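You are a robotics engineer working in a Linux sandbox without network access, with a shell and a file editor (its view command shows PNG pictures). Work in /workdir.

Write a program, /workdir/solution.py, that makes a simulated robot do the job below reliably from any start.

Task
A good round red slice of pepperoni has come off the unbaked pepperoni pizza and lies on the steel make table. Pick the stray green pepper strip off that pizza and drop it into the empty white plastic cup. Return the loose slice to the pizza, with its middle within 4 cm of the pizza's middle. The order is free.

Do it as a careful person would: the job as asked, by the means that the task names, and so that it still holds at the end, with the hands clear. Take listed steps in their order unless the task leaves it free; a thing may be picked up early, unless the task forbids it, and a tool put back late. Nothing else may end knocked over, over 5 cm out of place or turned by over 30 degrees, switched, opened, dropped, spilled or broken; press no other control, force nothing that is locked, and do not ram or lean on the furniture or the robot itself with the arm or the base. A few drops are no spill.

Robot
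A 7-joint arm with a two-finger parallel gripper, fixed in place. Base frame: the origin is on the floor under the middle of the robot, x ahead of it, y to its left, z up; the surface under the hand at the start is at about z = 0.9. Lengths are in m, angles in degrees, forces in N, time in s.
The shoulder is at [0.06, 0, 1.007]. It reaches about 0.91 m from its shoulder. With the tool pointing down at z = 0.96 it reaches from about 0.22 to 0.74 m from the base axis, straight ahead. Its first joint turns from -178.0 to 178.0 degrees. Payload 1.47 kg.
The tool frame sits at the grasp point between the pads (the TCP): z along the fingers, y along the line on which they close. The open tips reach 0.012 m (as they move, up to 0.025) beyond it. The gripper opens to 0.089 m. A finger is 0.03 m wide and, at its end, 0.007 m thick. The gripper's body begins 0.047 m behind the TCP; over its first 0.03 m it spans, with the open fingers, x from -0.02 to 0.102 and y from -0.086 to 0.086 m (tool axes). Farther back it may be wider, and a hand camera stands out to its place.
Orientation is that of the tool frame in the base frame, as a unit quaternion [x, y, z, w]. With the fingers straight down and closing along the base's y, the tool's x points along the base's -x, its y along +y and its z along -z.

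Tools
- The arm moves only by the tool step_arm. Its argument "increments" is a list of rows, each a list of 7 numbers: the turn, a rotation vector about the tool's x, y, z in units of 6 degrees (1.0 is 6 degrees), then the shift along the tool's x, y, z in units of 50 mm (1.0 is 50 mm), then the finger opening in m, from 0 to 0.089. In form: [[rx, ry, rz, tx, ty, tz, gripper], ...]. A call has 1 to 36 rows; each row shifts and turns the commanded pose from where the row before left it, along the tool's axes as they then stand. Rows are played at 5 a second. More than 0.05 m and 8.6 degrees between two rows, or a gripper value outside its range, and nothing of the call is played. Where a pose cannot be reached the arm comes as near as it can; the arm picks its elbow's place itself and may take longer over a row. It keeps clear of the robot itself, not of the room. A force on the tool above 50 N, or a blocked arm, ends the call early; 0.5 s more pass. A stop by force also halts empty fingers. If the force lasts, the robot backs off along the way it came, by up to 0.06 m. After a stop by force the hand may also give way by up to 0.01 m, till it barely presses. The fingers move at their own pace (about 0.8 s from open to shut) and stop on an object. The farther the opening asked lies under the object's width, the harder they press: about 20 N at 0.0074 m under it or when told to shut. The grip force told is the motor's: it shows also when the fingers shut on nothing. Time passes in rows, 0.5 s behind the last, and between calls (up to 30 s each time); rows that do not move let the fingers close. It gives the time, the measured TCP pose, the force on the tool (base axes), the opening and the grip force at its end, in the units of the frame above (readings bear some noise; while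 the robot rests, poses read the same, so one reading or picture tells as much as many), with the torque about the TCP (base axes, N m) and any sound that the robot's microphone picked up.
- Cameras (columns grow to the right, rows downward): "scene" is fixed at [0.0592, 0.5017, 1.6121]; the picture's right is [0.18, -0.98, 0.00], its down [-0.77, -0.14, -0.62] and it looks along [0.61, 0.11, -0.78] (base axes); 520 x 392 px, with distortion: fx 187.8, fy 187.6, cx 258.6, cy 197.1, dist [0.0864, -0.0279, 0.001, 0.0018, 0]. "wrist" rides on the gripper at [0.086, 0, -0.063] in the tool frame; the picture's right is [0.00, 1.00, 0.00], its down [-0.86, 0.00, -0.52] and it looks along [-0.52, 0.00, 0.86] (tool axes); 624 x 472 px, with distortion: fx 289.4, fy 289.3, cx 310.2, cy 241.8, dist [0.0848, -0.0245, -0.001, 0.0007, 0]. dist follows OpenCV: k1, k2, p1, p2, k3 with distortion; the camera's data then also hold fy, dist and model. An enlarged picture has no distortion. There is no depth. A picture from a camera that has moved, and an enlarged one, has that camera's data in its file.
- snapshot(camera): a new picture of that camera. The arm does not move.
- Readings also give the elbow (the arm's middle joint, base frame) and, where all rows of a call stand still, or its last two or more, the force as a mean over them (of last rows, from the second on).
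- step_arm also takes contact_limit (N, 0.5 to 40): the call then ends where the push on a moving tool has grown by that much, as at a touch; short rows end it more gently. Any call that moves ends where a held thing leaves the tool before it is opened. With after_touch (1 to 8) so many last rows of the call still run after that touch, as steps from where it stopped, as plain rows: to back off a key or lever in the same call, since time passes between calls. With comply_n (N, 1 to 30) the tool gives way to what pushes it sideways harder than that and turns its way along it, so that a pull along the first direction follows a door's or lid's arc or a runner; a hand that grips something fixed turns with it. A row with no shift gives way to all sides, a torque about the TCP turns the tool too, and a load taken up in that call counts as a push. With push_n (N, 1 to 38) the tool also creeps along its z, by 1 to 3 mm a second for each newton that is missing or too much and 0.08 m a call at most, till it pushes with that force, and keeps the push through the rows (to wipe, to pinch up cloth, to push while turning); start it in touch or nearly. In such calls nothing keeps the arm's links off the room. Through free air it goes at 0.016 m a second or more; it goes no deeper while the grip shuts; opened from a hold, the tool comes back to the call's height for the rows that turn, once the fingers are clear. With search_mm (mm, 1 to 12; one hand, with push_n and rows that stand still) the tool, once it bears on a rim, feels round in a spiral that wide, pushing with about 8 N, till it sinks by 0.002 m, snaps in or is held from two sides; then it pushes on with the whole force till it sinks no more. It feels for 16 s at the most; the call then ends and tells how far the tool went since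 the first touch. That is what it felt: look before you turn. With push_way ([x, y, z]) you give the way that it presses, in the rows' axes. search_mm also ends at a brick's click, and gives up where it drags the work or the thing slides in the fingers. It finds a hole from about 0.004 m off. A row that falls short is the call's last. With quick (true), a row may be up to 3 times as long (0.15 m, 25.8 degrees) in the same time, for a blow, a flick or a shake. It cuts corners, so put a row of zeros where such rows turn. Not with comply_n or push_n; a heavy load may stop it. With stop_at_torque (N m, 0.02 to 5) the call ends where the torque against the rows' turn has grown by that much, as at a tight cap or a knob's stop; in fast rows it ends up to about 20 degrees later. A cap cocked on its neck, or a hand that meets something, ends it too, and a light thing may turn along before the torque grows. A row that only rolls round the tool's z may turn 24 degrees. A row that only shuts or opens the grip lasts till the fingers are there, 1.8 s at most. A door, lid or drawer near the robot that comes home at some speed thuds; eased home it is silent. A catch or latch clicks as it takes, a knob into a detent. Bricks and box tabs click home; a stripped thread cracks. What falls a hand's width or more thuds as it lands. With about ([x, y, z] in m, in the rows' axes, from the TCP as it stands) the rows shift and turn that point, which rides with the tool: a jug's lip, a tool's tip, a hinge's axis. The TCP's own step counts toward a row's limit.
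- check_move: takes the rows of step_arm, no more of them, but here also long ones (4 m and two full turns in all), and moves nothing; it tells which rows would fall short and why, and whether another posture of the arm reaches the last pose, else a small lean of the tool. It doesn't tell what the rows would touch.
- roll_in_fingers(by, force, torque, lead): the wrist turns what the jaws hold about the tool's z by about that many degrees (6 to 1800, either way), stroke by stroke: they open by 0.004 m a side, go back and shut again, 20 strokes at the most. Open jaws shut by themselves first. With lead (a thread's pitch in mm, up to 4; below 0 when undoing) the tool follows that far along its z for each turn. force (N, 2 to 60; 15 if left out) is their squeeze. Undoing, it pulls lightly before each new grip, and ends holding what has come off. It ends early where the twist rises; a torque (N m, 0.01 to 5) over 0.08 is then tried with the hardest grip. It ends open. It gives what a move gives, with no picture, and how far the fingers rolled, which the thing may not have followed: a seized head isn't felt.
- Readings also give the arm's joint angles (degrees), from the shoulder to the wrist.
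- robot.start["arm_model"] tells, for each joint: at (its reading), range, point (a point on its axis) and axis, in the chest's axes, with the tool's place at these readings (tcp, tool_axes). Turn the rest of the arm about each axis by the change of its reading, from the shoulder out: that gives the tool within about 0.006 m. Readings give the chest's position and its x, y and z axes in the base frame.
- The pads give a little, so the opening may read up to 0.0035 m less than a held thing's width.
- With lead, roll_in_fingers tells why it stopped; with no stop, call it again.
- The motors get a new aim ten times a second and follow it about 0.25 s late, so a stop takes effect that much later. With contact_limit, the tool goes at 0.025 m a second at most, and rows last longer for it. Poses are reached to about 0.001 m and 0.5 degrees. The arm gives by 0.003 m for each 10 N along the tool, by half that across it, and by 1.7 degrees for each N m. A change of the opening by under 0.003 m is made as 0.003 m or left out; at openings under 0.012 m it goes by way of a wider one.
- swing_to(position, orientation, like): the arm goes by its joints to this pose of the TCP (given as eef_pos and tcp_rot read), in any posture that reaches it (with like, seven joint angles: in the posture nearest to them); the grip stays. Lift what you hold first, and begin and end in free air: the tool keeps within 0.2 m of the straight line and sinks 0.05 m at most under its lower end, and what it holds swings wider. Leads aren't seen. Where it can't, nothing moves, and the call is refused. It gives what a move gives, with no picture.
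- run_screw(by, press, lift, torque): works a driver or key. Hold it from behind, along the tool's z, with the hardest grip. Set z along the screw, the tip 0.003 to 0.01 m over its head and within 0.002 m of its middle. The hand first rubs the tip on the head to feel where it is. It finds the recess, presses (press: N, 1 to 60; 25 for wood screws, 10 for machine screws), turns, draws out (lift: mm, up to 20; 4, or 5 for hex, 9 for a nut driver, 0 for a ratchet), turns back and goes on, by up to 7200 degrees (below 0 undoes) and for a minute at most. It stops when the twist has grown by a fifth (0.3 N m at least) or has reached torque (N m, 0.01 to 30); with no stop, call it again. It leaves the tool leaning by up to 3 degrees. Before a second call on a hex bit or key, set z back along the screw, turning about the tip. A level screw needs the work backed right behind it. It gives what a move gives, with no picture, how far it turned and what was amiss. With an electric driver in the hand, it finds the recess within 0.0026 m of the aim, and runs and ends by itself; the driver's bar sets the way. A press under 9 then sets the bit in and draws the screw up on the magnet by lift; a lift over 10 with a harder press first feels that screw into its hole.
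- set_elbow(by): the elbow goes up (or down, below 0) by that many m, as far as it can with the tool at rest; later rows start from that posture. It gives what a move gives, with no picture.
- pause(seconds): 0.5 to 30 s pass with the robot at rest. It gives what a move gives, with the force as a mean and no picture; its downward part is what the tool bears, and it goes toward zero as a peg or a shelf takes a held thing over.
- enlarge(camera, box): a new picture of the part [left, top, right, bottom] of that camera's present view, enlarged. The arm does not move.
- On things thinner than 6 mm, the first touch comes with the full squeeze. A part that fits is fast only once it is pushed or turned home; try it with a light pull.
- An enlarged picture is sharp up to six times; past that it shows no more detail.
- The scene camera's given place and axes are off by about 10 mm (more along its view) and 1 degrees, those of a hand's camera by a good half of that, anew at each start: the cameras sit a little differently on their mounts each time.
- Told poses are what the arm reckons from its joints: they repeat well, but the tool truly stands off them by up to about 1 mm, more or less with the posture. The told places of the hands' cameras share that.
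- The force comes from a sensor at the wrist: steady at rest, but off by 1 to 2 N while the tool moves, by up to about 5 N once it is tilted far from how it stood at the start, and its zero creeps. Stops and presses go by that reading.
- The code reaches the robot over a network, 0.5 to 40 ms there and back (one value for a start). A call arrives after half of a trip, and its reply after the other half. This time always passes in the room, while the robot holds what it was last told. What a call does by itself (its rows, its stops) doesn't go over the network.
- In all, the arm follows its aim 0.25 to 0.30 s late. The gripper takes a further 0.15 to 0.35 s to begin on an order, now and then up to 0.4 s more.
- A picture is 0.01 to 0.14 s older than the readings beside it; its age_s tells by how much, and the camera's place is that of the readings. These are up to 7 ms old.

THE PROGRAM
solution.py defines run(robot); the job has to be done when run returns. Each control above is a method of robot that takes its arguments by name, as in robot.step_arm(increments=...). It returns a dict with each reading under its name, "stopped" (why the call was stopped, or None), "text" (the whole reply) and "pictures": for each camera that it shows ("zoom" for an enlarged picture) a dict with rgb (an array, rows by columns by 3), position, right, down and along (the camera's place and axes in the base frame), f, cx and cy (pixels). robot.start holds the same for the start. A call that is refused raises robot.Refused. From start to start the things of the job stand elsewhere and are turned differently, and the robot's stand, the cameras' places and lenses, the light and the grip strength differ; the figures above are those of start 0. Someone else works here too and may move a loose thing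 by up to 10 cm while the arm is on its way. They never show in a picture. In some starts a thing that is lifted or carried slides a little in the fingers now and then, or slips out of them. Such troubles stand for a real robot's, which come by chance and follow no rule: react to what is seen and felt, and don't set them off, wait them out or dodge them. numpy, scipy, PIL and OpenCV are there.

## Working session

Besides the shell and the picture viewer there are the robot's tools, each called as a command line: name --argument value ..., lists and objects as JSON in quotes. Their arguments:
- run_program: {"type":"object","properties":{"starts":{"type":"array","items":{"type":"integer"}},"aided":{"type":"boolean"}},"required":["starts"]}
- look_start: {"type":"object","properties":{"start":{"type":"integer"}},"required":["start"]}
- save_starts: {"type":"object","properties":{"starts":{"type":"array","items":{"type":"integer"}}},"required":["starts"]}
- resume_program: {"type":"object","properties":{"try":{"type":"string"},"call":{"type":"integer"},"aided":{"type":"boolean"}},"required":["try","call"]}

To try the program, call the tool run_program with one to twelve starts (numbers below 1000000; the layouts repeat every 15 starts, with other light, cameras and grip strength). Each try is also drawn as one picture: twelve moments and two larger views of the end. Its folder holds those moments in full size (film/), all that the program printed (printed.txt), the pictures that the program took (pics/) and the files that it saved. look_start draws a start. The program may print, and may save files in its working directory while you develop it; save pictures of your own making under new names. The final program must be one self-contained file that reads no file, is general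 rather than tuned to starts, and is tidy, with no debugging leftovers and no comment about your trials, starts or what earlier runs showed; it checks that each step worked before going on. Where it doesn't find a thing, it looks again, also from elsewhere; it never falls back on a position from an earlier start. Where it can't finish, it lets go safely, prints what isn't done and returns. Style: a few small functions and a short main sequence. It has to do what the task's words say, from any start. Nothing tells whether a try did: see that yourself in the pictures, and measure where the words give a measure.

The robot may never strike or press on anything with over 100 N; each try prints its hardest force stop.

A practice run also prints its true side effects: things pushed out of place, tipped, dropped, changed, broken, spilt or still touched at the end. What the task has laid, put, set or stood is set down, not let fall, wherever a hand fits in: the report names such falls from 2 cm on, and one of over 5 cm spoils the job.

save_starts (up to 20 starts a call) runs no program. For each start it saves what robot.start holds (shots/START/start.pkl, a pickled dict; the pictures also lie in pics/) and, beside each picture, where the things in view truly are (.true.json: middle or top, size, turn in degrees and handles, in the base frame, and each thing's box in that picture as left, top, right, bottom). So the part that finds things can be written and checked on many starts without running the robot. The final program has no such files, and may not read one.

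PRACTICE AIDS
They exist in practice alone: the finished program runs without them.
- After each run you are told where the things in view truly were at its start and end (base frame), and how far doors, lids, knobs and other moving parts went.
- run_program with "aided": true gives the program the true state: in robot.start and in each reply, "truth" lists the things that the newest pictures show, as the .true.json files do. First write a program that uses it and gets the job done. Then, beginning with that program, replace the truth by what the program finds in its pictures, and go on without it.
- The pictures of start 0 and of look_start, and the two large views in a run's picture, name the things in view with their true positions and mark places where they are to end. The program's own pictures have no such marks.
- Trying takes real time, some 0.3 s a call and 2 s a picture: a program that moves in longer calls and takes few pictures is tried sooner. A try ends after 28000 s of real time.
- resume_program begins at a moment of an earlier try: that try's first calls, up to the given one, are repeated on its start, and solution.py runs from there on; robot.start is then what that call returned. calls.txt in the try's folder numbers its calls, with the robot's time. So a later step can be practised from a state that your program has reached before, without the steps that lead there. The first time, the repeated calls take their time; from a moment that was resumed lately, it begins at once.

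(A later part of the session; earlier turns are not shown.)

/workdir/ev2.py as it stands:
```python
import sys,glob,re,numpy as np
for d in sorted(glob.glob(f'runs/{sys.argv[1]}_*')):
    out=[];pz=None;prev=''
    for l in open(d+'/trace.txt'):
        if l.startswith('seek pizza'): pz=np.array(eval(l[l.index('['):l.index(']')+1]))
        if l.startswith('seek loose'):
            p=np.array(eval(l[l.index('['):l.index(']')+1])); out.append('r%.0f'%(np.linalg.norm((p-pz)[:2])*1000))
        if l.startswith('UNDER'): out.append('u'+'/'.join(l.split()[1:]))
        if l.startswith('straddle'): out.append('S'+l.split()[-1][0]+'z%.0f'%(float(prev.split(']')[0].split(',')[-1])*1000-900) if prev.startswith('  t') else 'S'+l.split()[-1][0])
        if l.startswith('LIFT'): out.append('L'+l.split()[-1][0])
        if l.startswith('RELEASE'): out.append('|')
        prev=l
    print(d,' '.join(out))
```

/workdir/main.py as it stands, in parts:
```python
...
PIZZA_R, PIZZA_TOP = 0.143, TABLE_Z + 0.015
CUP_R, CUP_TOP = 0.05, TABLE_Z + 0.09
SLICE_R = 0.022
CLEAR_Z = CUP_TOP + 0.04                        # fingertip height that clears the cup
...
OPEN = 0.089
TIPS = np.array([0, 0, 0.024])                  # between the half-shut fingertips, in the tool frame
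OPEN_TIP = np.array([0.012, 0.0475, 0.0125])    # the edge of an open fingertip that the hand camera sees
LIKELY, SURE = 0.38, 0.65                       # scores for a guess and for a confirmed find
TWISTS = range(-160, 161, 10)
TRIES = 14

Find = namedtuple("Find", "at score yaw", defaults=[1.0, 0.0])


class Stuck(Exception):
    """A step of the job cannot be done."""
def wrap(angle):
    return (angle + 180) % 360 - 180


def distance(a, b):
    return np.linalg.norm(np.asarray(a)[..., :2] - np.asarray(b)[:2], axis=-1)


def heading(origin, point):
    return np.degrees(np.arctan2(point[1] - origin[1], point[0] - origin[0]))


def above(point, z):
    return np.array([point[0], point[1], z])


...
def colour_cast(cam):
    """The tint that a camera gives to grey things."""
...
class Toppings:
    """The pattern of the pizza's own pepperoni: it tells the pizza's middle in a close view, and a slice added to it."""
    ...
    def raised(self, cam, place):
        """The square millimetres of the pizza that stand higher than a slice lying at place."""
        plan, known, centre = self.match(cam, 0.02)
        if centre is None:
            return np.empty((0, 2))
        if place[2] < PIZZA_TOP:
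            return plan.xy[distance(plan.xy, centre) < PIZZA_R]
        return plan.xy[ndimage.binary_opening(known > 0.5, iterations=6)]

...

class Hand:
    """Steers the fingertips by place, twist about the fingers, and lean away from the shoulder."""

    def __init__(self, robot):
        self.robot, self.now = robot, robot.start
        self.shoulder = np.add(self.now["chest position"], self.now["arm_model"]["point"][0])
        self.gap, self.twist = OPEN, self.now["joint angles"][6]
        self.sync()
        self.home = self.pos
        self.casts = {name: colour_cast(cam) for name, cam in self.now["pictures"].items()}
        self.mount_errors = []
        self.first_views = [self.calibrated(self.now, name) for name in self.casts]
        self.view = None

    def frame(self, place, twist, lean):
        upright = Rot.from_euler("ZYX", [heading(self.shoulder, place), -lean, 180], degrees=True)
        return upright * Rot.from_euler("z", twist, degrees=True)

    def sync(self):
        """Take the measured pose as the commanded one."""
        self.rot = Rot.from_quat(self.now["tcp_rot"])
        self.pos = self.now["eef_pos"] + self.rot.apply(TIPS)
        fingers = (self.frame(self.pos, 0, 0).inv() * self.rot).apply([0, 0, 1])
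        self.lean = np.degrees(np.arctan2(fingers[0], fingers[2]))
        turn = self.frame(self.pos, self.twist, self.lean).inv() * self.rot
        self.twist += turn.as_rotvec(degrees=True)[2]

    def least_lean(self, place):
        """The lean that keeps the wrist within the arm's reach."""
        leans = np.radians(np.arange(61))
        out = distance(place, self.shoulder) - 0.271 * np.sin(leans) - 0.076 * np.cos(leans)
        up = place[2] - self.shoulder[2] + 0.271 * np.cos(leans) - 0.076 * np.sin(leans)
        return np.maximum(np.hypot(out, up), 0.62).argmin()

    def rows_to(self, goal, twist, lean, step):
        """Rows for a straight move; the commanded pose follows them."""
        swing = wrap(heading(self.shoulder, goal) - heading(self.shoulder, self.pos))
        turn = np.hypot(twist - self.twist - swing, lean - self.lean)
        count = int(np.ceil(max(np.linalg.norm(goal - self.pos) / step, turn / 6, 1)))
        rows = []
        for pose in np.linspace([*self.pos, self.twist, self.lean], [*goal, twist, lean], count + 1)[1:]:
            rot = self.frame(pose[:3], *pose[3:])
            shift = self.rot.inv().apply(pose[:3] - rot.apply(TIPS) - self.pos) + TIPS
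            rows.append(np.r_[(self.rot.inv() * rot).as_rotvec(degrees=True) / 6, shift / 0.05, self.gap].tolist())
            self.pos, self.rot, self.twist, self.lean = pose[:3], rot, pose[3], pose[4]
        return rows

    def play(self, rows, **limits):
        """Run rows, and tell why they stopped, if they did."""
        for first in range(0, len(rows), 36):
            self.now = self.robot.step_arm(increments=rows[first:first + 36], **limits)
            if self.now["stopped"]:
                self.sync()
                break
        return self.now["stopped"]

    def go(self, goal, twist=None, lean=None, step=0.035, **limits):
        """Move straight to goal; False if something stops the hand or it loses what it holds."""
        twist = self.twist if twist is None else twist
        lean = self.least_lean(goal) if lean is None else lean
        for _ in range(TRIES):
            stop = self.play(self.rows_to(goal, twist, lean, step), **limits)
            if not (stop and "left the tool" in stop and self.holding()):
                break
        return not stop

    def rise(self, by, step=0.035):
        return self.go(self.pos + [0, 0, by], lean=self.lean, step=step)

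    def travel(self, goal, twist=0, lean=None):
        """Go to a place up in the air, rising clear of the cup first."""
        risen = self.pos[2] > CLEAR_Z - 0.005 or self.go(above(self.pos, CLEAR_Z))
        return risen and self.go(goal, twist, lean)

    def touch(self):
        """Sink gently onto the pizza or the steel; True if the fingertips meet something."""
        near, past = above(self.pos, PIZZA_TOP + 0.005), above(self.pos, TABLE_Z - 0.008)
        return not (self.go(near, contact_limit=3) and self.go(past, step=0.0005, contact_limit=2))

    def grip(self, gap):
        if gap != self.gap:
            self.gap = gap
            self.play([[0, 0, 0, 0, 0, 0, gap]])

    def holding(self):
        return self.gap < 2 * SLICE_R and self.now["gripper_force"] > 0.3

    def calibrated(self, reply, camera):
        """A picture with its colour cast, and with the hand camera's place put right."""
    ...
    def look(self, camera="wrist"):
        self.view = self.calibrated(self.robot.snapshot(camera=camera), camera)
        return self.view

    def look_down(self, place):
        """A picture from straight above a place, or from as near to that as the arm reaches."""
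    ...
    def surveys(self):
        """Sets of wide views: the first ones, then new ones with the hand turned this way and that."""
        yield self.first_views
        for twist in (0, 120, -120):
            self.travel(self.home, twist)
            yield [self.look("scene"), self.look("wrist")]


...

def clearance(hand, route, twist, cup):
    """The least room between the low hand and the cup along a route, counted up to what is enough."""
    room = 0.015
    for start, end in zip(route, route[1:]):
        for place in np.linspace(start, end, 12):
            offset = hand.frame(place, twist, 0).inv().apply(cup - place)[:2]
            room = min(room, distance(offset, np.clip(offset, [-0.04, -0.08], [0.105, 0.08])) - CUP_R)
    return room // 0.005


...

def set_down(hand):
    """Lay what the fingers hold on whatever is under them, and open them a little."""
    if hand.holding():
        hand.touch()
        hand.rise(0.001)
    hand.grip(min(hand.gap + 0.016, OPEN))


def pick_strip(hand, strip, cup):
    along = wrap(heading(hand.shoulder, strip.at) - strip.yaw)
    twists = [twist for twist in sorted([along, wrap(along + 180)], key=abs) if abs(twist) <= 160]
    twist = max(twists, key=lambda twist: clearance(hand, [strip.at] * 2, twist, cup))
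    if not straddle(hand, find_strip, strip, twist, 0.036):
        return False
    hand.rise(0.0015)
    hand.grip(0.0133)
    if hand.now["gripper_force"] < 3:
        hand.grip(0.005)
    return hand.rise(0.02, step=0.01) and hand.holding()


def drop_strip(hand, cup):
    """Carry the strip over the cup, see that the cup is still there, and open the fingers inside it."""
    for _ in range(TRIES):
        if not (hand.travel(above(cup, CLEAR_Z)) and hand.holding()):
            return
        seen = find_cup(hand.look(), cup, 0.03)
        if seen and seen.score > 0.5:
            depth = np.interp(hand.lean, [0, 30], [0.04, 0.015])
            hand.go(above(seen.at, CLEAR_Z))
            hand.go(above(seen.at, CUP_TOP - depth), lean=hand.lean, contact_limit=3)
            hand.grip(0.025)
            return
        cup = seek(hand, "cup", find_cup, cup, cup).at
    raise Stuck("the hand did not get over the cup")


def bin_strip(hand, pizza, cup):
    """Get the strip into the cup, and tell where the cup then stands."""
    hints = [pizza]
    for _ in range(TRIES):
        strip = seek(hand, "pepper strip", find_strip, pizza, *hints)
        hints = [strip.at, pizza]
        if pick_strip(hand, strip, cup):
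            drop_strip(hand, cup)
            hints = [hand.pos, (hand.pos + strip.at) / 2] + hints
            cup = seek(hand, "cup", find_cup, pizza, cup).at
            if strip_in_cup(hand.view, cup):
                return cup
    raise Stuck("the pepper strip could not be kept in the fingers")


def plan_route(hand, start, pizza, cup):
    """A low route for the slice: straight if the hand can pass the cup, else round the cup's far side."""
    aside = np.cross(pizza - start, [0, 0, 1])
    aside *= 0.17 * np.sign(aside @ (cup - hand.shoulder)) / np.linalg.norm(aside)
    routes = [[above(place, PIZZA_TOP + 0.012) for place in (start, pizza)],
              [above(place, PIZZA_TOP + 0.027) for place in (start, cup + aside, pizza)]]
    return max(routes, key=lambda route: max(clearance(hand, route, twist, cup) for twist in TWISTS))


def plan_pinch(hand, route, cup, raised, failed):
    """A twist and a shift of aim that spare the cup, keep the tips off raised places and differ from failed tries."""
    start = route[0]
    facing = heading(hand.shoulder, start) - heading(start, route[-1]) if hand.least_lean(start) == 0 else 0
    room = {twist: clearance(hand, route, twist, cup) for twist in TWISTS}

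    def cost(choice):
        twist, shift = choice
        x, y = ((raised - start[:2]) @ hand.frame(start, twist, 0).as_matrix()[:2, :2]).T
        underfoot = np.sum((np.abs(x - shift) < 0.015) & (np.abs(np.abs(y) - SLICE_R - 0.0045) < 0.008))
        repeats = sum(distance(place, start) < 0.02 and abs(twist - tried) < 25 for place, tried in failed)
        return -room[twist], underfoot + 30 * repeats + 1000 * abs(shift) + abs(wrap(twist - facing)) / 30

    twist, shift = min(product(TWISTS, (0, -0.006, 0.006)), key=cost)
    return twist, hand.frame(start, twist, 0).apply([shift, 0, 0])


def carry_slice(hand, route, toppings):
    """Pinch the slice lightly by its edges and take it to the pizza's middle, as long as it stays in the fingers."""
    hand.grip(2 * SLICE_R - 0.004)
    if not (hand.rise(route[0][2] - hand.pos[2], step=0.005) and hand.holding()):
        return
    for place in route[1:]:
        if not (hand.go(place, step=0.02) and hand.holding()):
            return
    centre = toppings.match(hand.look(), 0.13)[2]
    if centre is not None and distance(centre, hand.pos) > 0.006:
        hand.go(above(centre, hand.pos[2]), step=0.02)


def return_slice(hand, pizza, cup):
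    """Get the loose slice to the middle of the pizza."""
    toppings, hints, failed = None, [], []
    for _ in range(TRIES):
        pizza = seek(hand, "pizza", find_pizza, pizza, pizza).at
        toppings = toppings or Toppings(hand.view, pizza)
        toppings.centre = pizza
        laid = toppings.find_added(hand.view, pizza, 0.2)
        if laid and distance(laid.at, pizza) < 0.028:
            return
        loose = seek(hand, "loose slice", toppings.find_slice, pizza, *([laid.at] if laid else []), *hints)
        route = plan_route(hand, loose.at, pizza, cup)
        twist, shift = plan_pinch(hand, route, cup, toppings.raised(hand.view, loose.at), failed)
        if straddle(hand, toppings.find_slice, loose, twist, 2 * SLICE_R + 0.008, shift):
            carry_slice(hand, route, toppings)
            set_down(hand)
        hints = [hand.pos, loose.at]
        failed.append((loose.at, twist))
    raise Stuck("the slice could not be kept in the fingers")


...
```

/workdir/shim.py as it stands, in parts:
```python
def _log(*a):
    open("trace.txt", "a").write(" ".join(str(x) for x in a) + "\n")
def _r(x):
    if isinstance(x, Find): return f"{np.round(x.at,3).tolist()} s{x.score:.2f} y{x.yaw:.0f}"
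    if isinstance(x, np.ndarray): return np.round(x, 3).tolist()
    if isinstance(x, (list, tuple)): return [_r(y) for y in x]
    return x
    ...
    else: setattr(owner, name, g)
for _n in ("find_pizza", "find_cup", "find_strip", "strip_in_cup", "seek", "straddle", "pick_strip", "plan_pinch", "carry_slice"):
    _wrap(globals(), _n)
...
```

run_program --starts '[22,23,27]' --aided true

```text
start 22: the program ran to its end; ended at 122 s after 91 calls; force stops 0; side effects: none; picture: runs/016_start22/film.png
truly, at the start (base frame, m): green pepper strip middle [0.321, 0.421, 0.916], turned -51.0 degrees; cheese cup middle [0.51, 0.146, 0.945], turned -138.0 degrees; pepperoni slice middle [0.582, 0.271, 0.901], turned 12.0 degrees; unbaked pepperoni pizza middle [0.325, 0.496, 0.909], turned 20.0 degrees; pizza screen middle [0.325, 0.496, 0.902], turned -45.0 degrees
truly, at the end (base frame, m): green pepper strip middle [0.321, 0.421, 0.916], turned -52.0 degrees; cheese cup middle [0.51, 0.146, 0.945], turned -138.0 degrees; pepperoni slice middle [0.371, 0.475, 0.913], turned 52.0 degrees; unbaked pepperoni pizza middle [0.325, 0.496, 0.909], turned 20.0 degrees; pizza screen middle [0.325, 0.496, 0.902], turned -45.0 degrees; infrared thermometer middle [0.634, 0.573, 0.916], turned 155.0 degrees
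truly, parts that move: takeaway wing box lid turns from 0 (shut) to 150 (open) degrees: -0 at the start, -0 to -0 on the way, -0 at the end; infrared thermometer button slides from 0 (shut) to 2 (open) mm: -0 at the start, -0 to -0 on the way, -0 at the end; make table right drawer slides from 0 (shut) to 343 (open) mm: 0 at the start, 0 to 0 on the way, 0 at the end; pizza box lid turns from 0 (shut) to 115 (open) degrees: -0 at the start, -0 to -0 on the way, -0 at the end

start 23: the program ran to its end; ended at 235 s after 201 calls; force stops 0; side effects: none; picture: runs/016_start23/film.png
truly, at the start (base frame, m): green pepper strip middle [0.257, 0.344, 0.916], turned -51.0 degrees; cheese cup middle [0.675, 0.222, 0.945], turned -18.0 degrees; pepperoni slice middle [0.496, 0.085, 0.901], turned 110.0 degrees; unbaked pepperoni pizza middle [0.261, 0.418, 0.909], turned 20.0 degrees; pizza screen middle [0.261, 0.418, 0.902], turned -45.0 degrees
truly, at the end (base frame, m): green pepper strip middle [0.255, 0.342, 0.916], turned -52.0 degrees; cheese cup middle [0.675, 0.222, 0.945], turned -18.0 degrees; pepperoni slice middle [0.304, 0.395, 0.913], turned 178.0 degrees; unbaked pepperoni pizza middle [0.259, 0.417, 0.909], turned 19.0 degrees; pizza screen middle [0.261, 0.418, 0.902], turned -45.0 degrees; infrared thermometer middle [0.57, 0.496, 0.916], turned 155.0 degrees; infrared thermometer button middle [0.579, 0.515, 0.935], slid to -0.0 (shut 0.0, open 0.002); sauce spreading ladle middle [0.254, 0.804, 0.915], turned -37.0 degrees
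truly, parts that move: takeaway wing box lid turns from 0 (shut) to 150 (open) degrees: -0 at the start, -0 to -0 on the way, -0 at the end; make table right drawer slides from 0 (shut) to 343 (open) mm: 0 at the start, 0 to 0 on the way, 0 at the end; infrared thermometer button slides from 0 (shut) to 2 (open) mm: -0 at the start, -0 to -0 on the way, -0 at the end

start 27: the program ran to its end; ended at 236 s after 191 calls; force stops 0; side effects: none; picture: runs/016_start27/film.png
truly, at the start (base frame, m): green pepper strip middle [0.224, 0.377, 0.916], turned -51.0 degrees; cheese cup middle [0.54, 0.125, 0.945], turned -133.0 degrees; pepperoni slice middle [0.461, 0.247, 0.901], turned 127.0 degrees; unbaked pepperoni pizza middle [0.228, 0.451, 0.909], turned 20.0 degrees; pizza screen middle [0.228, 0.451, 0.902], turned -45.0 degrees
truly, at the end (base frame, m): green pepper strip middle [0.223, 0.375, 0.916], turned -52.0 degrees; cheese cup middle [0.54, 0.125, 0.945], turned -133.0 degrees; pepperoni slice middle [0.273, 0.428, 0.913], turned -152.0 degrees; unbaked pepperoni pizza middle [0.226, 0.449, 0.909], turned 19.0 degrees; pizza screen middle [0.228, 0.451, 0.902], turned -45.0 degrees; infrared thermometer middle [0.537, 0.529, 0.916], turned 155.0 degrees; infrared thermometer button middle [0.546, 0.548, 0.935], slid to -0.0 (shut 0.0, open 0.002); sauce spreading ladle middle [0.221, 0.837, 0.915], turned -37.0 degrees
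truly, parts that move: infrared thermometer button slides from 0 (shut) to 2 (open) mm: -0 at the start, -0 to -0 on the way, -0 at the end; takeaway wing box lid turns from 0 (shut) to 150 (open) degrees: -0 at the start, -0 to -0 on the way, -0 at the end; make table right drawer slides from 0 (shut) to 343 (open) mm: 0 at the start, 0 to 0 on the way, 0 at the end; ticket print button slides from 0 (shut) to 2 (open) mm: -0 at the start, -0 to -0 on the way, -0 at the end
```

```bash
cd /workdir && grep -h RES runs/016_*/trace.txt
```

```text
RES r57 z15 t4 -> r53 z13 t0 pz0 True F1.6 [0.0, -0.1, 0.0] -> r53 z13 t0 pz1 False F1.3 [-0.7, 0.3, 1.7] -> r52 z13 t0 pz0 False F1.7 [-0.7, 0.0, 1.4]
RES stuck
RES r46 z15 t5 -> r42 z16 t6 pz0 False F1.0 [0.8, -0.2, 1.1] -> r35 z16 t0 pz0 False F1.0 [0.3, 0.2, 1.3] -> r12 z16 t0 pz0 True F1.5 [0.7, -0.4, 2.2]
RES r47 z15 t4 -> r42 z15 t5 pz0 False F1.4 [0.0, 0.1, 0.8] -> r39 z15 t5 pz0 True F0.6 [0.6, 0.1, 0.2] -> r32 z16 t6 pz0 True F1.0 [0.5, -0.1, 0.4]
RES r49 z13 t0 -> r49 z13 t0 pz0 True F0.9 [0.1, 0.1, 0.0] -> r51 z13 t0 pz0 False F1.1 [-0.2, 0.1, 1.2] -> r50 z13 t0 pz0 False F1.1 [0.3, -0.4, 1.1]
RES stuck
RES r52 z15 t4 -> r44 z15 t5 pz0 False F1.1 [-0.3, 0.1, 1.1] -> r43 z15 t5 pz0 False F0.7 [-0.2, -0.4, 0.9] -> r31 z16 t7 pz0 True F1.3 [0.7, -0.1, 0.8]
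RES r48 z15 t4 -> r36 z16 t6 pz0 False F0.7 [-0.1, -0.4, 1.2] -> r29 z16 t0 pz0 False F1.3 [0.4, -0.4, 1.3]
RES r55 z13 t0 -> r48 z13 t0 pz0 True F0.5 [0.6, 0.2, -0.2] -> r48 z13 t0 pz0 True F0.8 [0.0, 0.0, -0.1] -> r50 z13 t0 pz0 False F0.9 [-0.2, -0.1, 1.0]
RES stuck
```

```bash
cd /workdir && cp main.py main_v2.py && python3 - <<'E'
s=open('main.py').read()
def rep(a,b,n=1):
    global s
    assert s.count(a)==n,(s.count(a),a)
    s=s.replace(a,b)
a=s.index('class Hand:'); b=s.index('    def touch(self):')
s=s[:a]+'''class Hand:
    """Steers the fingertips by place and three angles: twist about the fingers, lean of the fingers
    away from the shoulder, and tilt of the fingers toward the hand camera's side."""

    def __init__(self, robot):
        self.robot, self.now = robot, robot.start
        self.shoulder = np.add(self.now["chest position"], self.now["arm_model"]["point"][0])
        self.twist, self.lean, self.tilt, self.gap = self.now["joint angles"][6], 0, 0, OPEN
        self.sync()
        self.home = self.pos
        self.casts = {name: colour_cast(cam) for name, cam in self.now["pictures"].items()}
        self.mount_errors = []
        self.first_views = [self.calibrated(self.now, name) for name in self.casts]
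        self.view = None

    def sync(self):
        """Take the measured pose as the commanded one."""
        self.rot = Rot.from_quat(self.now["tcp_rot"])
        self.pos = self.now["eef_pos"] + self.rot.apply(TIPS)

    def frame(self, place, twist, lean=0, tilt=0):
        upright = Rot.from_euler("ZYX", [heading(self.shoulder, place), -lean, 180], degrees=True)
        return upright * Rot.from_euler("ZY", [twist, tilt], degrees=True)

    def least_lean(self, place):
        """The lean that keeps the wrist within the arm's reach."""
        leans = np.radians(np.arange(61))
        out = distance(place, self.shoulder) - 0.271 * np.sin(leans) - 0.076 * np.cos(leans)
        up = place[2] - self.shoulder[2] + 0.271 * np.cos(leans) - 0.076 * np.sin(leans)
        return np.maximum(np.hypot(out, up), 0.62).argmin()

    def rows_to(self, goal, angles, step):
        """Rows for a straight move, as many as keep each row's shift and turn small."""
        start = [self.twist, self.lean, self.tilt]
        slack = (self.frame(self.pos, *start).inv() * self.rot).as_rotvec()
        count = int(np.linalg.norm(goal - self.pos) / step) + 1
        while True:
            poses = np.linspace([*self.pos, *start, *slack], [*goal, *angles, 0, 0, 0], count + 1)
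            rots = Rot.concatenate([self.frame(pose[:3], *pose[3:6]) * Rot.from_rotvec(pose[6:]) for pose in poses])
            turns = (rots[:-1].inv() * rots[1:]).as_rotvec(degrees=True)
            if np.linalg.norm(turns, axis=1).max() < 7:
                break
            count += 1 + count // 5
        shifts = rots[:-1].inv().apply(np.diff(poses[:, :3] - rots.apply(TIPS), axis=0))
        self.pos, self.rot, (self.twist, self.lean, self.tilt) = goal, rots[-1], angles
        return np.column_stack([turns / 6, shifts / 0.05, np.full(count, self.gap)]).tolist()

    def play(self, rows, **limits):
        """Run rows, and tell why they stopped, if they did."""
        for first in range(0, len(rows), 36):
            self.now = self.robot.step_arm(increments=rows[first:first + 36], **limits)
            if self.now["stopped"]:
                self.sync()
                break
        return self.now["stopped"]

    def go(self, goal, angles=None, step=0.035, **limits):
        """Move straight to goal; False if something stops the hand or it loses what it holds."""
        angles = angles or (self.twist, self.least_lean(goal), self.tilt)
        for _ in range(TRIES):
            stop = self.play(self.rows_to(goal, angles, step), **limits)
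            if not (stop and "left the tool" in stop and self.holding()):
                break
        return not stop

    def rise(self, by, **how):
        return self.go(self.pos + [0, 0, by], (self.twist, self.lean, self.tilt), **how)

    def travel(self, goal, twist=0, lean=None, tilt=0):
        """Go to a place up in the air, rising clear of the cup first."""
        risen = self.pos[2] > CLEAR_Z - 0.005 or self.go(above(self.pos, CLEAR_Z))
        return risen and self.go(goal, (twist, self.least_lean(goal) if lean is None else lean, tilt))

'''+s[b:]
rep("for twist in (0, 120, -120):","for twist in (120, 0, -120):")
rep("hand.frame(place, twist, 0)","hand.frame(place, twist)")
rep("hand.go(above(seen.at, CUP_TOP - depth), lean=hand.lean, contact_limit=3)","hand.rise(CUP_TOP - depth - CLEAR_Z, contact_limit=3)")
rep("near, past = above(self.pos, PIZZA_TOP + 0.005)","near, past = above(self.pos, PIZZA_TOP + 0.005 + abs(self.tilt) / 5000)")
open('main.py','w').write(s)
E
cat > force_corner.py <<'E'

def _tr(hand):
    T = {t["name"]: t for t in hand.robot.snapshot(camera="wrist")["truth"]}
    s, p = T["pepperoni slice"], T["unbaked pepperoni pizza"]
    return np.array(s["centre"]), s["tilt"], np.array(p["centre"])
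def run(robot):
    hand = Hand(robot); rng = np.random.default_rng(int(hand.home[0] * 1e5))
    T = {t["name"]: t for t in robot.start["truth"]}
    s, p = np.array(T["pepperoni slice"]["centre"]), np.array(T["unbaked pepperoni pizza"]["centre"])
    cam = hand.look_down(p); top = Toppings(cam, p); raised = top.raised(cam, above(p, PIZZA_TOP))
    for tilt in (0, 12, 25):
        hand.travel(above(s + [-0.05, 0.06, 0], CLEAR_Z), 0, tilt=tilt); hand.grip(0.052); hand.touch()
        _log("RES tilt", tilt, "z", round(hand.pos[2] * 1000 - 900, 1), hand.now["force"][2])
    TILT = 25; tried = []; n = 0; tilt0 = 0
    for i in range(16):
        def under(tw):
            x, y = ((raised - s[:2]) @ hand.frame(s, tw).as_matrix()[:2, :2]).T
            return np.sum((x > -0.004) & (x < 0.009) & (np.abs(np.abs(y) - 0.0265) < 0.008))
        tw = min(range(-90, 91, 10), key=lambda t: under(t) + 30 * sum(abs(t - q) < 15 for q in tried) + abs(t) / 30)
        sh = hand.frame(s, tw).apply([0.011, 0, 0])
        hand.travel(above(s + sh, CLEAR_Z), tw, tilt=TILT); hand.grip(0.052); hand.go(above(s + sh, 0.93)); hand.touch(); z = hand.pos[2]
        hand.grip(0.040); f = hand.now["gripper_force"]
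        ok = hand.rise(0.932 - hand.pos[2], step=0.005) and hand.holding()
        msg = f"RES r{distance(s,p)*1000:.0f} z{s[2]*1000-900:.0f} t{tilt0} tw{tw} u{under(tw)} touch{z*1000-900:.0f} f{f} {ok} f{hand.now['gripper_force']}"
        tried = [] if ok else tried + [tw]
        if ok:
            r, a = rng.uniform(0.046, 0.06), np.radians(rng.uniform(-40, -15))
            hand.go(above(p + sh + r * np.array([np.cos(a), np.sin(a), 0]), 0.932), step=0.02); msg += f" carried {hand.holding()}"
        _log(msg)
        hand.grip(0.056); hand.rise(0.03); s, tilt0, p = _tr(hand)
        if len(tried) > 4: return
E
cat main.py shim.py force_corner.py > solution.py
```

```text
(no output)
```

run_program --starts '[22,23,27]' --aided true

```text
start 22: the program ran to its end; ended at 334 s after 202 calls; force stops 0; side effects: none; picture: runs/017_start22/film.png
truly, at the start (base frame, m): green pepper strip middle [0.321, 0.421, 0.916], turned -51.0 degrees; cheese cup middle [0.51, 0.146, 0.945], turned -138.0 degrees; pepperoni slice middle [0.582, 0.271, 0.901], turned 12.0 degrees; unbaked pepperoni pizza middle [0.325, 0.496, 0.909], turned 20.0 degrees; pizza screen middle [0.325, 0.496, 0.902], turned -45.0 degrees
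truly, at the end (base frame, m): green pepper strip middle [0.321, 0.422, 0.916], turned -51.0 degrees; cheese cup middle [0.51, 0.146, 0.945], turned -138.0 degrees; pepperoni slice middle [0.373, 0.476, 0.913], turned 33.0 degrees; unbaked pepperoni pizza middle [0.324, 0.496, 0.909], turned 20.0 degrees; pizza screen middle [0.325, 0.496, 0.902], turned -45.0 degrees; infrared thermometer middle [0.634, 0.573, 0.916], turned 155.0 degrees
truly, parts that move: make table right drawer slides from 0 (shut) to 343 (open) mm: 0 at the start, 0 to 0 on the way, 0 at the end; infrared thermometer button slides from 0 (shut) to 2 (open) mm: -0 at the start, -0 to -0 on the way, -0 at the end; takeaway wing box lid turns from 0 (shut) to 150 (open) degrees: -0 at the start, -0 to -0 on the way, -0 at the end

start 23: the program ran to its end; ended at 330 s after 201 calls; force stops 0; side effects: none; picture: runs/017_start23/film.png
truly, at the start (base frame, m): green pepper strip middle [0.257, 0.344, 0.916], turned -51.0 degrees; cheese cup middle [0.675, 0.222, 0.945], turned -18.0 degrees; pepperoni slice middle [0.496, 0.085, 0.901], turned 110.0 degrees; unbaked pepperoni pizza middle [0.261, 0.418, 0.909], turned 20.0 degrees; pizza screen middle [0.261, 0.418, 0.902], turned -45.0 degrees
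truly, at the end (base frame, m): green pepper strip middle [0.257, 0.344, 0.916], turned -51.0 degrees; cheese cup middle [0.675, 0.222, 0.945], turned -18.0 degrees; pepperoni slice middle [0.305, 0.391, 0.915], turned 155.0 degrees; unbaked pepperoni pizza middle [0.261, 0.419, 0.909], turned 20.0 degrees; pizza screen middle [0.261, 0.418, 0.902], turned -45.0 degrees; infrared thermometer middle [0.57, 0.496, 0.916], turned 155.0 degrees; infrared thermometer button middle [0.579, 0.515, 0.935], slid to -0.0 (shut 0.0, open 0.002); sauce spreading ladle middle [0.254, 0.804, 0.915], turned -37.0 degrees
truly, parts that move: make table right drawer slides from 0 (shut) to 343 (open) mm: 0 at the start, 0 to 0 on the way, 0 at the end; infrared thermometer button slides from 0 (shut) to 2 (open) mm: -0 at the start, -0 to -0 on the way, -0 at the end; takeaway wing box lid turns from 0 (shut) to 150 (open) degrees: -0 at the start, -0 to -0 on the way, -0 at the end

start 27: the program ran to its end; ended at 339 s after 209 calls; force stops 0; side effects: none; picture: runs/017_start27/film.png
truly, at the start (base frame, m): green pepper strip middle [0.224, 0.377, 0.916], turned -51.0 degrees; cheese cup middle [0.54, 0.125, 0.945], turned -133.0 degrees; pepperoni slice middle [0.461, 0.247, 0.901], turned 127.0 degrees; unbaked pepperoni pizza middle [0.228, 0.451, 0.909], turned 20.0 degrees; pizza screen middle [0.228, 0.451, 0.902], turned -45.0 degrees
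truly, at the end (base frame, m): green pepper strip middle [0.224, 0.377, 0.916], turned -51.0 degrees; cheese cup middle [0.54, 0.125, 0.945], turned -133.0 degrees; pepperoni slice middle [0.268, 0.425, 0.915], turned 151.0 degrees; unbaked pepperoni pizza middle [0.228, 0.451, 0.909], turned 20.0 degrees; pizza screen middle [0.228, 0.451, 0.902], turned -45.0 degrees; infrared thermometer middle [0.537, 0.529, 0.916], turned 155.0 degrees; infrared thermometer button middle [0.546, 0.548, 0.935], slid to -0.0 (shut 0.0, open 0.002); sauce spreading ladle middle [0.221, 0.837, 0.915], turned -37.0 degrees
truly, parts that move: make table right drawer slides from 0 (shut) to 343 (open) mm: 0 at the start, 0 to 0 on the way, 0 at the end; infrared thermometer button slides from 0 (shut) to 2 (open) mm: -0 at the start, -0 to -0 on the way, -0 at the end; takeaway wing box lid turns from 0 (shut) to 150 (open) degrees: -0 at the start, -0 to -0 on the way, -0 at the end
```

```bash
cd /workdir && grep -h RES runs/017_*/trace.txt | cut -c5- | sed 's/True/T/g;s/False/F/g;s/carried/c/'
```

```text
tilt 0 z -1.7 0.5
tilt 12 z 1.3 0.4
tilt 25 z 4.4 0.7
r342 z1 t0 tw0 u0 touch5 f2.2 T f1.0 c T
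r61 z15 t4 tw70 u6 touch18 f0.9 T f1.1 c T
r51 z15 t4 tw70 u0 touch16 f2.2 T f1.3 c T
r56 z13 t0 tw-20 u0 touch16 f2.0 F f0.1
r55 z13 t0 tw60 u7 touch19 f1.0 T f0.6 c T
r51 z15 t4 tw-20 u0 touch16 f2.6 T f1.2 c T
r52 z15 t4 tw70 u0 touch19 f1.6 F f0.0
r53 z15 t4 tw-20 u0 touch16 f3.3 T f1.3 c T
r58 z15 t4 tw-20 u0 touch19 f1.9 F f0.0
r56 z15 t4 tw60 u0 touch18 f0.9 T f0.6 c T
r50 z15 t4 tw70 u0 touch19 f1.0 F f0.2
r51 z15 t4 tw-90 u28 touch18 f1.4 T f1.3 c T
r47 z15 t4 tw-20 u0 touch16 f2.2 F f0.0
r46 z15 t4 tw80 u0 touch19 f0.7 F f0.1
r47 z15 t4 tw-20 u0 touch16 f1.8 T f1.3 c T
r54 z13 t0 tw-10 u0 touch18 f3.2 F f0.1
tilt 0 z -0.8 0.8
tilt 12 z 2.2 0.6
tilt 25 z 5.6 0.3
r408 z1 t0 tw0 u0 touch6 f2.3 T f0.8 c T
r55 z13 t0 tw60 u2 touch19 f4.5 F f0.1
r55 z13 t0 tw-20 u4 touch20 f1.9 F f0.2
r54 z13 t0 tw-20 u0 touch20 f0.8 F f0.0
r54 z13 t0 tw60 u1 touch20 f1.9 F f0.1
r54 z13 t0 tw80 u33 touch18 f2.9 T f1.3 c T
r49 z15 t4 tw-20 u0 touch18 f1.5 F f0.0
r49 z15 t4 tw70 u0 touch20 f0.9 T f1.2 c T
r51 z13 t0 tw-10 u0 touch17 f1.1 T f0.6 c T
r47 z15 t5 tw-90 u27 touch20 f1.8 F f0.1
r46 z15 t5 tw90 u44 touch18 f2.1 T f1.0 c T
r50 z15 t4 tw70 u1 touch19 f0.9 F f0.1
r50 z15 t4 tw-90 u0 touch17 f2.4 T f1.3 c T
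r56 z15 t4 tw70 u1 touch17 f2.4 T f0.9 c T
r52 z15 t4 tw-20 u0 touch17 f1.1 T f0.9 c T
r53 z15 t4 tw60 u1 touch19 f2.0 F f0.1
tilt 0 z -1.4 0.4
tilt 12 z 1.6 0.0
tilt 25 z 4.9 0.2
r310 z1 t0 tw0 u0 touch5 f2.2 T f1.2 c T
r57 z13 t0 tw-10 u0 touch17 f2.3 T f1.2 c T
r48 z15 t4 tw-10 u0 touch17 f2.6 T f1.6 c T
r53 z13 t0 tw70 u0 touch17 f0.3 T f0.8 c T
r54 z13 t0 tw-10 u0 touch17 f2.1 T f1.0 c T
r52 z15 t4 tw70 u1 touch19 f1.2 T f1.7 c T
r54 z13 t0 tw-10 u0 touch17 f2.3 T f1.3 c T
r49 z15 t4 tw-10 u0 touch16 f1.7 T f1.6 c T
r53 z15 t4 tw-10 u0 touch17 f2.1 T f1.2 c T
r51 z13 t0 tw-10 u0 touch17 f1.7 T f1.3 c T
r49 z15 t4 tw-80 u5 touch17 f2.5 F f0.1
r49 z15 t4 tw80 u9 touch16 f1.8 T f1.0 c T
r47 z15 t4 tw-10 u0 touch17 f0.4 T f1.1 c T
r47 z15 t4 tw-10 u0 touch17 f1.8 T f0.6 c T
r56 z15 t4 tw70 u0 touch17 f2.0 T f1.3 c T
r48 z15 t4 tw80 u0 touch17 f1.0 T f1.4 c T
```

```bash
cd /workdir && python3 - <<'E'
s=open('main.py').read()
def rep(a,b,n=1):
    global s
    assert s.count(a)==n,(s.count(a),a)
    s=s.replace(a,b)
rep('''TIPS = np.array([0, 0, 0.024])                  # between the half-shut fingertips, in the tool frame
''','''CORNER = 25                                     # at this tilt only a corner of each fingertip comes down
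''')
rep('''Find = namedtuple("Find", "at score yaw", defaults=[1.0, 0.0])
''','''Find = namedtuple("Find", "at score yaw", defaults=[1.0, 0.0])
Grasp = namedtuple("Grasp", "twist tilt shift gap cost")
''')
rep('''class Hand:
''','''def tips(tilt):
    """The lowest point between the half-shut fingertips, in the tool frame."""
    return np.array([-0.012 * tilt / CORNER, 0, 0.024])


class Hand:
''')
rep("self.rot.apply(TIPS)","self.rot.apply(tips(self.tilt))")
rep("rots.apply(TIPS)","rots.apply([tips(pose[5]) for pose in poses])")
rep("PIZZA_TOP + 0.005 + abs(self.tilt) / 5000","PIZZA_TOP + 0.005")
a=s.index('def clearance'); b=s.index('def set_down')
s=s[:a]+'''def clearance(hand, route, cup, twist, tilt=0):
    """The least room between the low hand and the cup along a route, in steps of 5 mm up to what is enough."""
    room, body = 0.02, ([-0.02 - 0.03 * tilt / CORNER, -0.086], [0.102, 0.086])
    for start, end in zip(route, route[1:]):
        for place in np.linspace(start, end, 12):
            offset = hand.frame(place, twist).inv().apply(cup - place)[:2]
            room = min(room, distance(offset, np.clip(offset, *body)) - CUP_R)
    return np.floor(room / 0.005)


def choose_grasp(hand, grasps, route, cup, failed, raised=()):
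    """The grasp that spares the cup, keeps the tips off raised places and differs from those that failed here."""
    def cost(grasp):
        turn = hand.frame(route[0], grasp.twist).as_matrix()
        aimed = np.add(route, grasp.shift * turn[:, 0])
        x, y = np.abs((np.reshape(raised, (-1, 2)) - aimed[0, :2]) @ turn[:2, :2]).T
        underfoot = np.sum((x < (0.0065 if grasp.tilt else 0.017)) & (np.abs(y - grasp.gap / 2) < 0.008))
        repeats = sum(distance(place, route[0]) < 0.02 and abs(grasp.twist - tried.twist) < 15
                      and grasp.tilt == tried.tilt for place, tried in failed)
        return -clearance(hand, aimed, cup, grasp.twist, grasp.tilt), grasp.cost + underfoot + 20 * repeats

    grasp = min(grasps, key=cost)
    if cost(grasp)[0] > 0:
        raise Stuck("it lies too close to the cup for the hand")
    failed.append((route[0], grasp))
    return grasp


def straddle(hand, find, thing, grasp):
    """Stand the fingertips down on both sides of a flat thing, after a close look that it is still there."""
    shift = hand.frame(thing.at, grasp.twist).apply([grasp.shift, 0, 0])
    if not hand.travel(above(thing.at + shift, CLEAR_Z), grasp.twist, tilt=grasp.tilt):
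        return False
    hand.grip(grasp.gap)
    if not hand.go(thing.at + shift + [0, 0, 0.02], contact_limit=5):
        return False
    seen = find(hand.look(), thing.at, 0.02)
    if seen is None or abs(wrap(2 * (seen.yaw - thing.yaw))) > 50:
        return False
    return hand.go(above(seen.at + shift, hand.pos[2])) and hand.touch()


'''+s[b:]
a=s.index('def pick_strip'); b=s.index('def drop_strip')
s=s[:a]+'''def strip_grasps(hand, strip):
    """Grasps across the strip; the askew ones turn it as the fingers shut."""
    along = heading(hand.shoulder, strip.at) - strip.yaw
    for end, skew, shift in product((0, 180), (0, -25, 25, -50, 50), (0, 0.012)):
        twist = wrap(along + end + skew)
        if abs(twist) <= max(TWISTS):
            yield Grasp(twist, 0, shift, 0.036 + abs(skew) / 2000, abs(skew) / 2 + abs(twist) / 30 + 500 * shift)


def pick_strip(hand, strip, grasp):
    if not straddle(hand, find_strip, strip, grasp):
        return False
    hand.rise(0.0015 + (grasp.gap - 0.036) / 8)     # the fingertips reach farther as they shut
    hand.grip(0.0133)
    if hand.now["gripper_force"] < 3:               # the strip lies on its narrow side
        hand.grip(0.005)
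    return hand.rise(0.02, step=0.01) and hand.holding()


'''+s[b:]
rep("    hints = [pizza]\n","    hints, failed = [pizza], []\n")
rep("        if pick_strip(hand, strip, cup):","        if pick_strip(hand, strip, choose_grasp(hand, strip_grasps(hand, strip), [strip.at] * 2, cup, failed)):")
rep("clearance(hand, route, twist, cup) for twist in TWISTS))","min(clearance(hand, route, cup, twist), 3) for twist in TWISTS))")
a=s.index('def plan_pinch'); b=s.index('def carry_slice')
s=s[:a]+'''def slice_grasps(hand, route):
    """Pinches across the slice, best with the bulky camera side of the hand toward the pizza."""
    start = route[0]
    facing = heading(hand.shoulder, start) - heading(start, route[-1]) if hand.least_lean(start) == 0 else 0
    for twist, (tilt, shift, cost) in product(TWISTS, ((0, 0, 0), (0, -0.007, 6), (0, 0.007, 6), (CORNER, 0, 10))):
        if tilt == 0 or abs(twist) <= 110:
            yield Grasp(twist, tilt, shift, 2 * SLICE_R + 0.008, cost + abs(wrap(twist - facing)) / 30)


'''+s[b:]
rep('''        twist, shift = plan_pinch(hand, route, cup, toppings.raised(hand.view, loose.at), failed)
        if straddle(hand, toppings.find_slice, loose, twist, 2 * SLICE_R + 0.008, shift):''','''        grasp = choose_grasp(hand, slice_grasps(hand, route), route, cup, failed, toppings.raised(hand.view, loose.at))
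        if straddle(hand, toppings.find_slice, loose, grasp):''')
rep('''        failed.append((loose.at, twist))
''','')
rep("            return np.empty((0, 2))","            return ()")
open('main.py','w').write(s)
t=open('shim.py').read().replace('"plan_pinch"','"choose_grasp"').replace('TIPS','tips(self.tilt)').replace('    if isinstance(x, np.ndarray)','    if isinstance(x, Grasp): return f"tw{x.twist:.0f} ti{x.tilt} sh{x.shift*1000:.0f} g{x.gap*1000:.0f}"\n    if isinstance(x, np.ndarray)')
open('shim.py','w').write(t)
s=open('/workdir/ev2.py').read()
s=s.replace("        if l.startswith('UNDER')","        if l.startswith('choose_grasp'): w=l.split(); out.append(w[1][2:]+('C' if w[2]!='ti0' else '')+('s' if w[3]!='sh0' else '')+('' if w[4] in('g52','g36') else w[4]))\n        if l.startswith('UNDER')")
open('/workdir/ev2.py','w').write(s)
E
cat > force_top.py <<'E'

_carry = carry_slice
_S = dict(n=0, fails=0, rng=None)
_cg = choose_grasp
def choose_grasp(hand, grasps, route, cup, failed, raised=()):
    del failed[:len(failed) - _S["fails"]]
    return _cg(hand, grasps, route, cup, failed, raised)
def carry_slice(hand, route, toppings):
    _S["rng"] = _S["rng"] or np.random.default_rng(int(hand.home[0] * 1e5))
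    if _S["n"] >= 10: return _carry(hand, route, toppings)
    hand.grip(0.040)
    ok = hand.rise(route[0][2] - hand.pos[2], step=0.005) and hand.holding()
    _log("LIFT", ok)
    _S["fails"] = 0 if ok else _S["fails"] + 1
    if _S["fails"] > 9: raise Stuck("test")
    if not ok: return
    _S["n"] += 1
    r = _S["rng"].uniform(*[(0.044, 0.065), (0.142, 0.17), (0.06, 0.14)][_S["n"] % 3]); c = toppings.centre; a = np.radians(_S["rng"].uniform(-70, -15))
    hand.go(above(c + r * np.array([np.cos(a), np.sin(a), 0]), route[0][2]), step=0.02)
    _log("RELEASE", round(r, 3), hand.holding())
    hand.grip(0.056)
TRIES = 45
E
cat main.py shim.py force_top.py > solution.py
```

```text
(no output)
```

run_program --starts '[23,24,26,28]'

```text
start 23: the program ran to its end; ended at 433 s after 234 calls; force stops 0; side effects: none; picture: runs/018_start23/film.png
truly, at the start (base frame, m): green pepper strip middle [0.257, 0.344, 0.916], turned -51.0 degrees; cheese cup middle [0.675, 0.222, 0.945], turned -18.0 degrees; pepperoni slice middle [0.496, 0.085, 0.901], turned 110.0 degrees; unbaked pepperoni pizza middle [0.261, 0.418, 0.909], turned 20.0 degrees; pizza screen middle [0.261, 0.418, 0.902], turned -45.0 degrees
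truly, at the end (base frame, m): cheese cup middle [0.675, 0.222, 0.945], turned -18.0 degrees; pepperoni slice middle [0.255, 0.422, 0.915], turned 156.0 degrees; unbaked pepperoni pizza middle [0.26, 0.417, 0.909], turned 19.0 degrees; pizza screen middle [0.261, 0.418, 0.902], turned -45.0 degrees; infrared thermometer middle [0.57, 0.496, 0.916], turned 155.0 degrees; infrared thermometer button middle [0.579, 0.515, 0.935], slid to -0.0 (shut 0.0, open 0.002)
truly, parts that move: make table right drawer slides from 0 (shut) to 343 (open) mm: 0 at the start, 0 to 0 on the way, 0 at the end; infrared thermometer button slides from 0 (shut) to 2 (open) mm: -0 at the start, -0 to -0 on the way, -0 at the end; takeaway wing box lid turns from 0 (shut) to 150 (open) degrees: -0 at the start, -0 to -0 on the way, -0 at the end; ticket print button slides from 0 (shut) to 2 (open) mm: -0 at the start, -0 to -0 on the way, -0 at the end; probe thermometer button slides from 0 (shut) to 2 (open) mm: -0 at the start, -0 to -0 on the way, -0 at the end

start 24: the program ran to its end; ended at 439 s after 237 calls; force stops 0; side effects: none; picture: runs/018_start24/film.png
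truly, at the start (base frame, m): green pepper strip middle [0.288, 0.384, 0.916], turned -51.0 degrees; cheese cup middle [0.644, 0.213, 0.945], turned -98.0 degrees; pepperoni slice middle [0.478, 0.06, 0.901], turned 65.0 degrees; unbaked pepperoni pizza middle [0.291, 0.458, 0.909], turned 20.0 degrees
truly, at the end (base frame, m): cheese cup middle [0.644, 0.213, 0.945], turned -98.0 degrees; pepperoni slice middle [0.296, 0.464, 0.916], turned 114.0 degrees; unbaked pepperoni pizza middle [0.292, 0.461, 0.909], turned 21.0 degrees; pizza screen middle [0.291, 0.46, 0.902], turned -45.0 degrees; make table right drawer middle [0.326, 0.397, 0.764], slid to 0.0 (shut 0.0, open 0.343); infrared thermometer middle [0.6, 0.536, 0.916], turned 155.0 degrees; infrared thermometer button middle [0.609, 0.555, 0.935], slid to -0.0 (shut 0.0, open 0.002)
truly, parts that move: make table right drawer slides from 0 (shut) to 343 (open) mm: 0 at the start, 0 to 0 on the way, 0 at the end; infrared thermometer button slides from 0 (shut) to 2 (open) mm: -0 at the start, -0 to -0 on the way, -0 at the end; takeaway wing box lid turns from 0 (shut) to 150 (open) degrees: -0 at the start, -0 to -0 on the way, -0 at the end; ticket printer lid turns from 0 (shut) to 88 (open) degrees: -0 at the start, -0 to -0 on the way, -0 at the end

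start 26: the program ran to its end; ended at 1585 s after 691 calls; force stops 0; side effects: none; picture: runs/018_start26/film.png
truly, at the start (base frame, m): green pepper strip middle [0.167, 0.365, 0.916], turned -51.0 degrees; cheese cup middle [0.396, 0.273, 0.945], turned -152.0 degrees; pepperoni slice middle [0.525, 0.165, 0.901], turned -160.0 degrees; unbaked pepperoni pizza middle [0.17, 0.439, 0.909], turned 20.0 degrees; pizza screen middle [0.17, 0.439, 0.902], turned -45.0 degrees
truly, at the end (base frame, m): cheese cup middle [0.396, 0.273, 0.945], turned -152.0 degrees; pepperoni slice middle [0.525, 0.165, 0.901], turned -160.0 degrees; unbaked pepperoni pizza middle [0.169, 0.438, 0.909], turned 19.0 degrees; pizza screen middle [0.17, 0.439, 0.902], turned -45.0 degrees
truly, parts that move: make table right drawer slides from 0 (shut) to 343 (open) mm: 0 at the start, 0 to 0 on the way, 0 at the end; infrared thermometer button slides from 0 (shut) to 2 (open) mm: -0 at the start, -0 to -0 on the way, -0 at the end; takeaway wing box lid turns from 0 (shut) to 150 (open) degrees: -0 at the start, -0 to -0 on the way, -0 at the end; make table left drawer slides from 0 (shut) to 343 (open) mm: 0 at the start, 0 to 0 on the way, 0 at the end
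Not done: the slice is not in the middle of the pizza (the slice could not be kept in the fingers).

start 28: the program ran to its end; ended at 494 s after 271 calls; force stops 0; side effects: none; picture: runs/018_start28/film.png
truly, at the start (base frame, m): green pepper strip middle [0.157, 0.515, 0.916], turned -51.0 degrees; cheese cup middle [0.496, 0.482, 0.945], turned 25.0 degrees; pepperoni slice middle [0.323, 0.247, 0.901], turned -28.0 degrees; unbaked pepperoni pizza middle [0.16, 0.589, 0.909], turned 20.0 degrees
truly, at the end (base frame, m): green pepper strip middle [0.496, 0.483, 0.908], turned -141.0 degrees; cheese cup middle [0.496, 0.482, 0.945], turned 25.0 degrees; pepperoni slice middle [0.163, 0.584, 0.915], turned 19.0 degrees; unbaked pepperoni pizza middle [0.16, 0.591, 0.909], turned 20.0 degrees; pizza screen middle [0.16, 0.589, 0.902], turned -45.0 degrees; make table right drawer middle [0.29, 0.432, 0.764], slid to 0.0 (shut 0.0, open 0.343); infrared thermometer middle [0.47, 0.667, 0.916], turned 155.0 degrees; infrared thermometer button middle [0.478, 0.686, 0.935], slid to -0.0 (shut 0.0, open 0.002)
truly, parts that move: infrared thermometer button slides from 0 (shut) to 2 (open) mm: -0 at the start, -0 to -0 on the way, -0 at the end; make table right drawer slides from 0 (shut) to 343 (open) mm: 0 at the start, 0 to 0 on the way, 0 at the end; ticket print button slides from 0 (shut) to 2 (open) mm: -0 at the start, -0 to -0 on the way, -0 at the end; make table left drawer slides from 0 (shut) to 343 (open) mm: 0 at the start, 0 to 0 on the way, 0 at the end; takeaway wing box lid turns from 0 (shut) to 150 (open) degrees: -0 at the start, -0 to -0 on the way, -0 at the end
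```

```bash
cd /workdir && python3 ev2.py 018
```

```text
runs/018_start23 -69 STz15 r406 -110 STz-1 LT | r147 -100C STz6 LT | r74 -40 STz11 LT | r49 -90C STz14 LT | r151 -70s STz3 LT | r80 -140 STz11 LT | r62 30C STz12 LT | r156 -120s STz-1 LT | r92 20C STz12 LT | r45 -10C STz12 LT | r157 -90s STz-1
runs/018_start24 -69 STz15 r441 -110 STz-1 LT | r165 -90 STz-1 LT | r111 -140 STz11 LT | r57 50C STz12 LT | r156 -90s STz-1 LT | r77 -50 STz10 LT | r64 40C STz12 LT | r148 -80C STz5 LT | r80 -120s STz10 LT | r57 -110C STz12 LT | r156 -100s STz3
runs/018_start26 -56 STz15 r176 70 SFz-8 r176 70 SFz-8 r175 70 SFz-10 r175 70 SFz-10 r176 70 SFz-10 r176 70 SFz-11 r176 70 SFz-11 r177 70 SFz-12 r176 70 SFz-12 r176 70 SFz-13 r177 70 SFz-14 r175 70 SFz-14 r176 70 SFz-14 r176 70 SFz-15 r177 80 SFz-15 r176 70 SFz-16 r175 70 SFz-16 r175 80 SFz-17 r176 80 SFz-17 r175 80 SFz-17 r176 80 SFz-18 r176 80 SFz-19 r176 80 SFz-19 r176 80 SFz-19 r175 80 SFz-19 r176 80 SFz-20 r176 80 SFz-21 r176 80 SFz-21 r177 80 SFz-21 r177 80 SFz-22 r176 80 SFz-22 r176 80 SFz-23 r175 80 SFz-24 r176 80 SFz-24 r176 80 SFz-23 r176 80 SFz-24 r176 80 SFz-25 r176 80 SFz-25 r176 80 SFz-25 r176 80 SFz-25 r176 80 SFz-25 r175 80 SFz-25 r176 80 SFz-25 r176 80 SFz-26 r176 80 SFz-26
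runs/018_start28 -49 STz15 r376 -70 STz-1 LT | r153 -50C STz3 LT | r81 -120 STz10 LT | r47 50C STz12 LT | r153 -80s STz3 LF r163 90 STz3 LT | r112 -40s STz10 LT | r57 -30 STz10 LT | r162 -100 STz-1 LT | r76 -90s STz10 LT | r51 -50C STz12 LF r52 -40C STz12 LT | r152 -70C STz3
```

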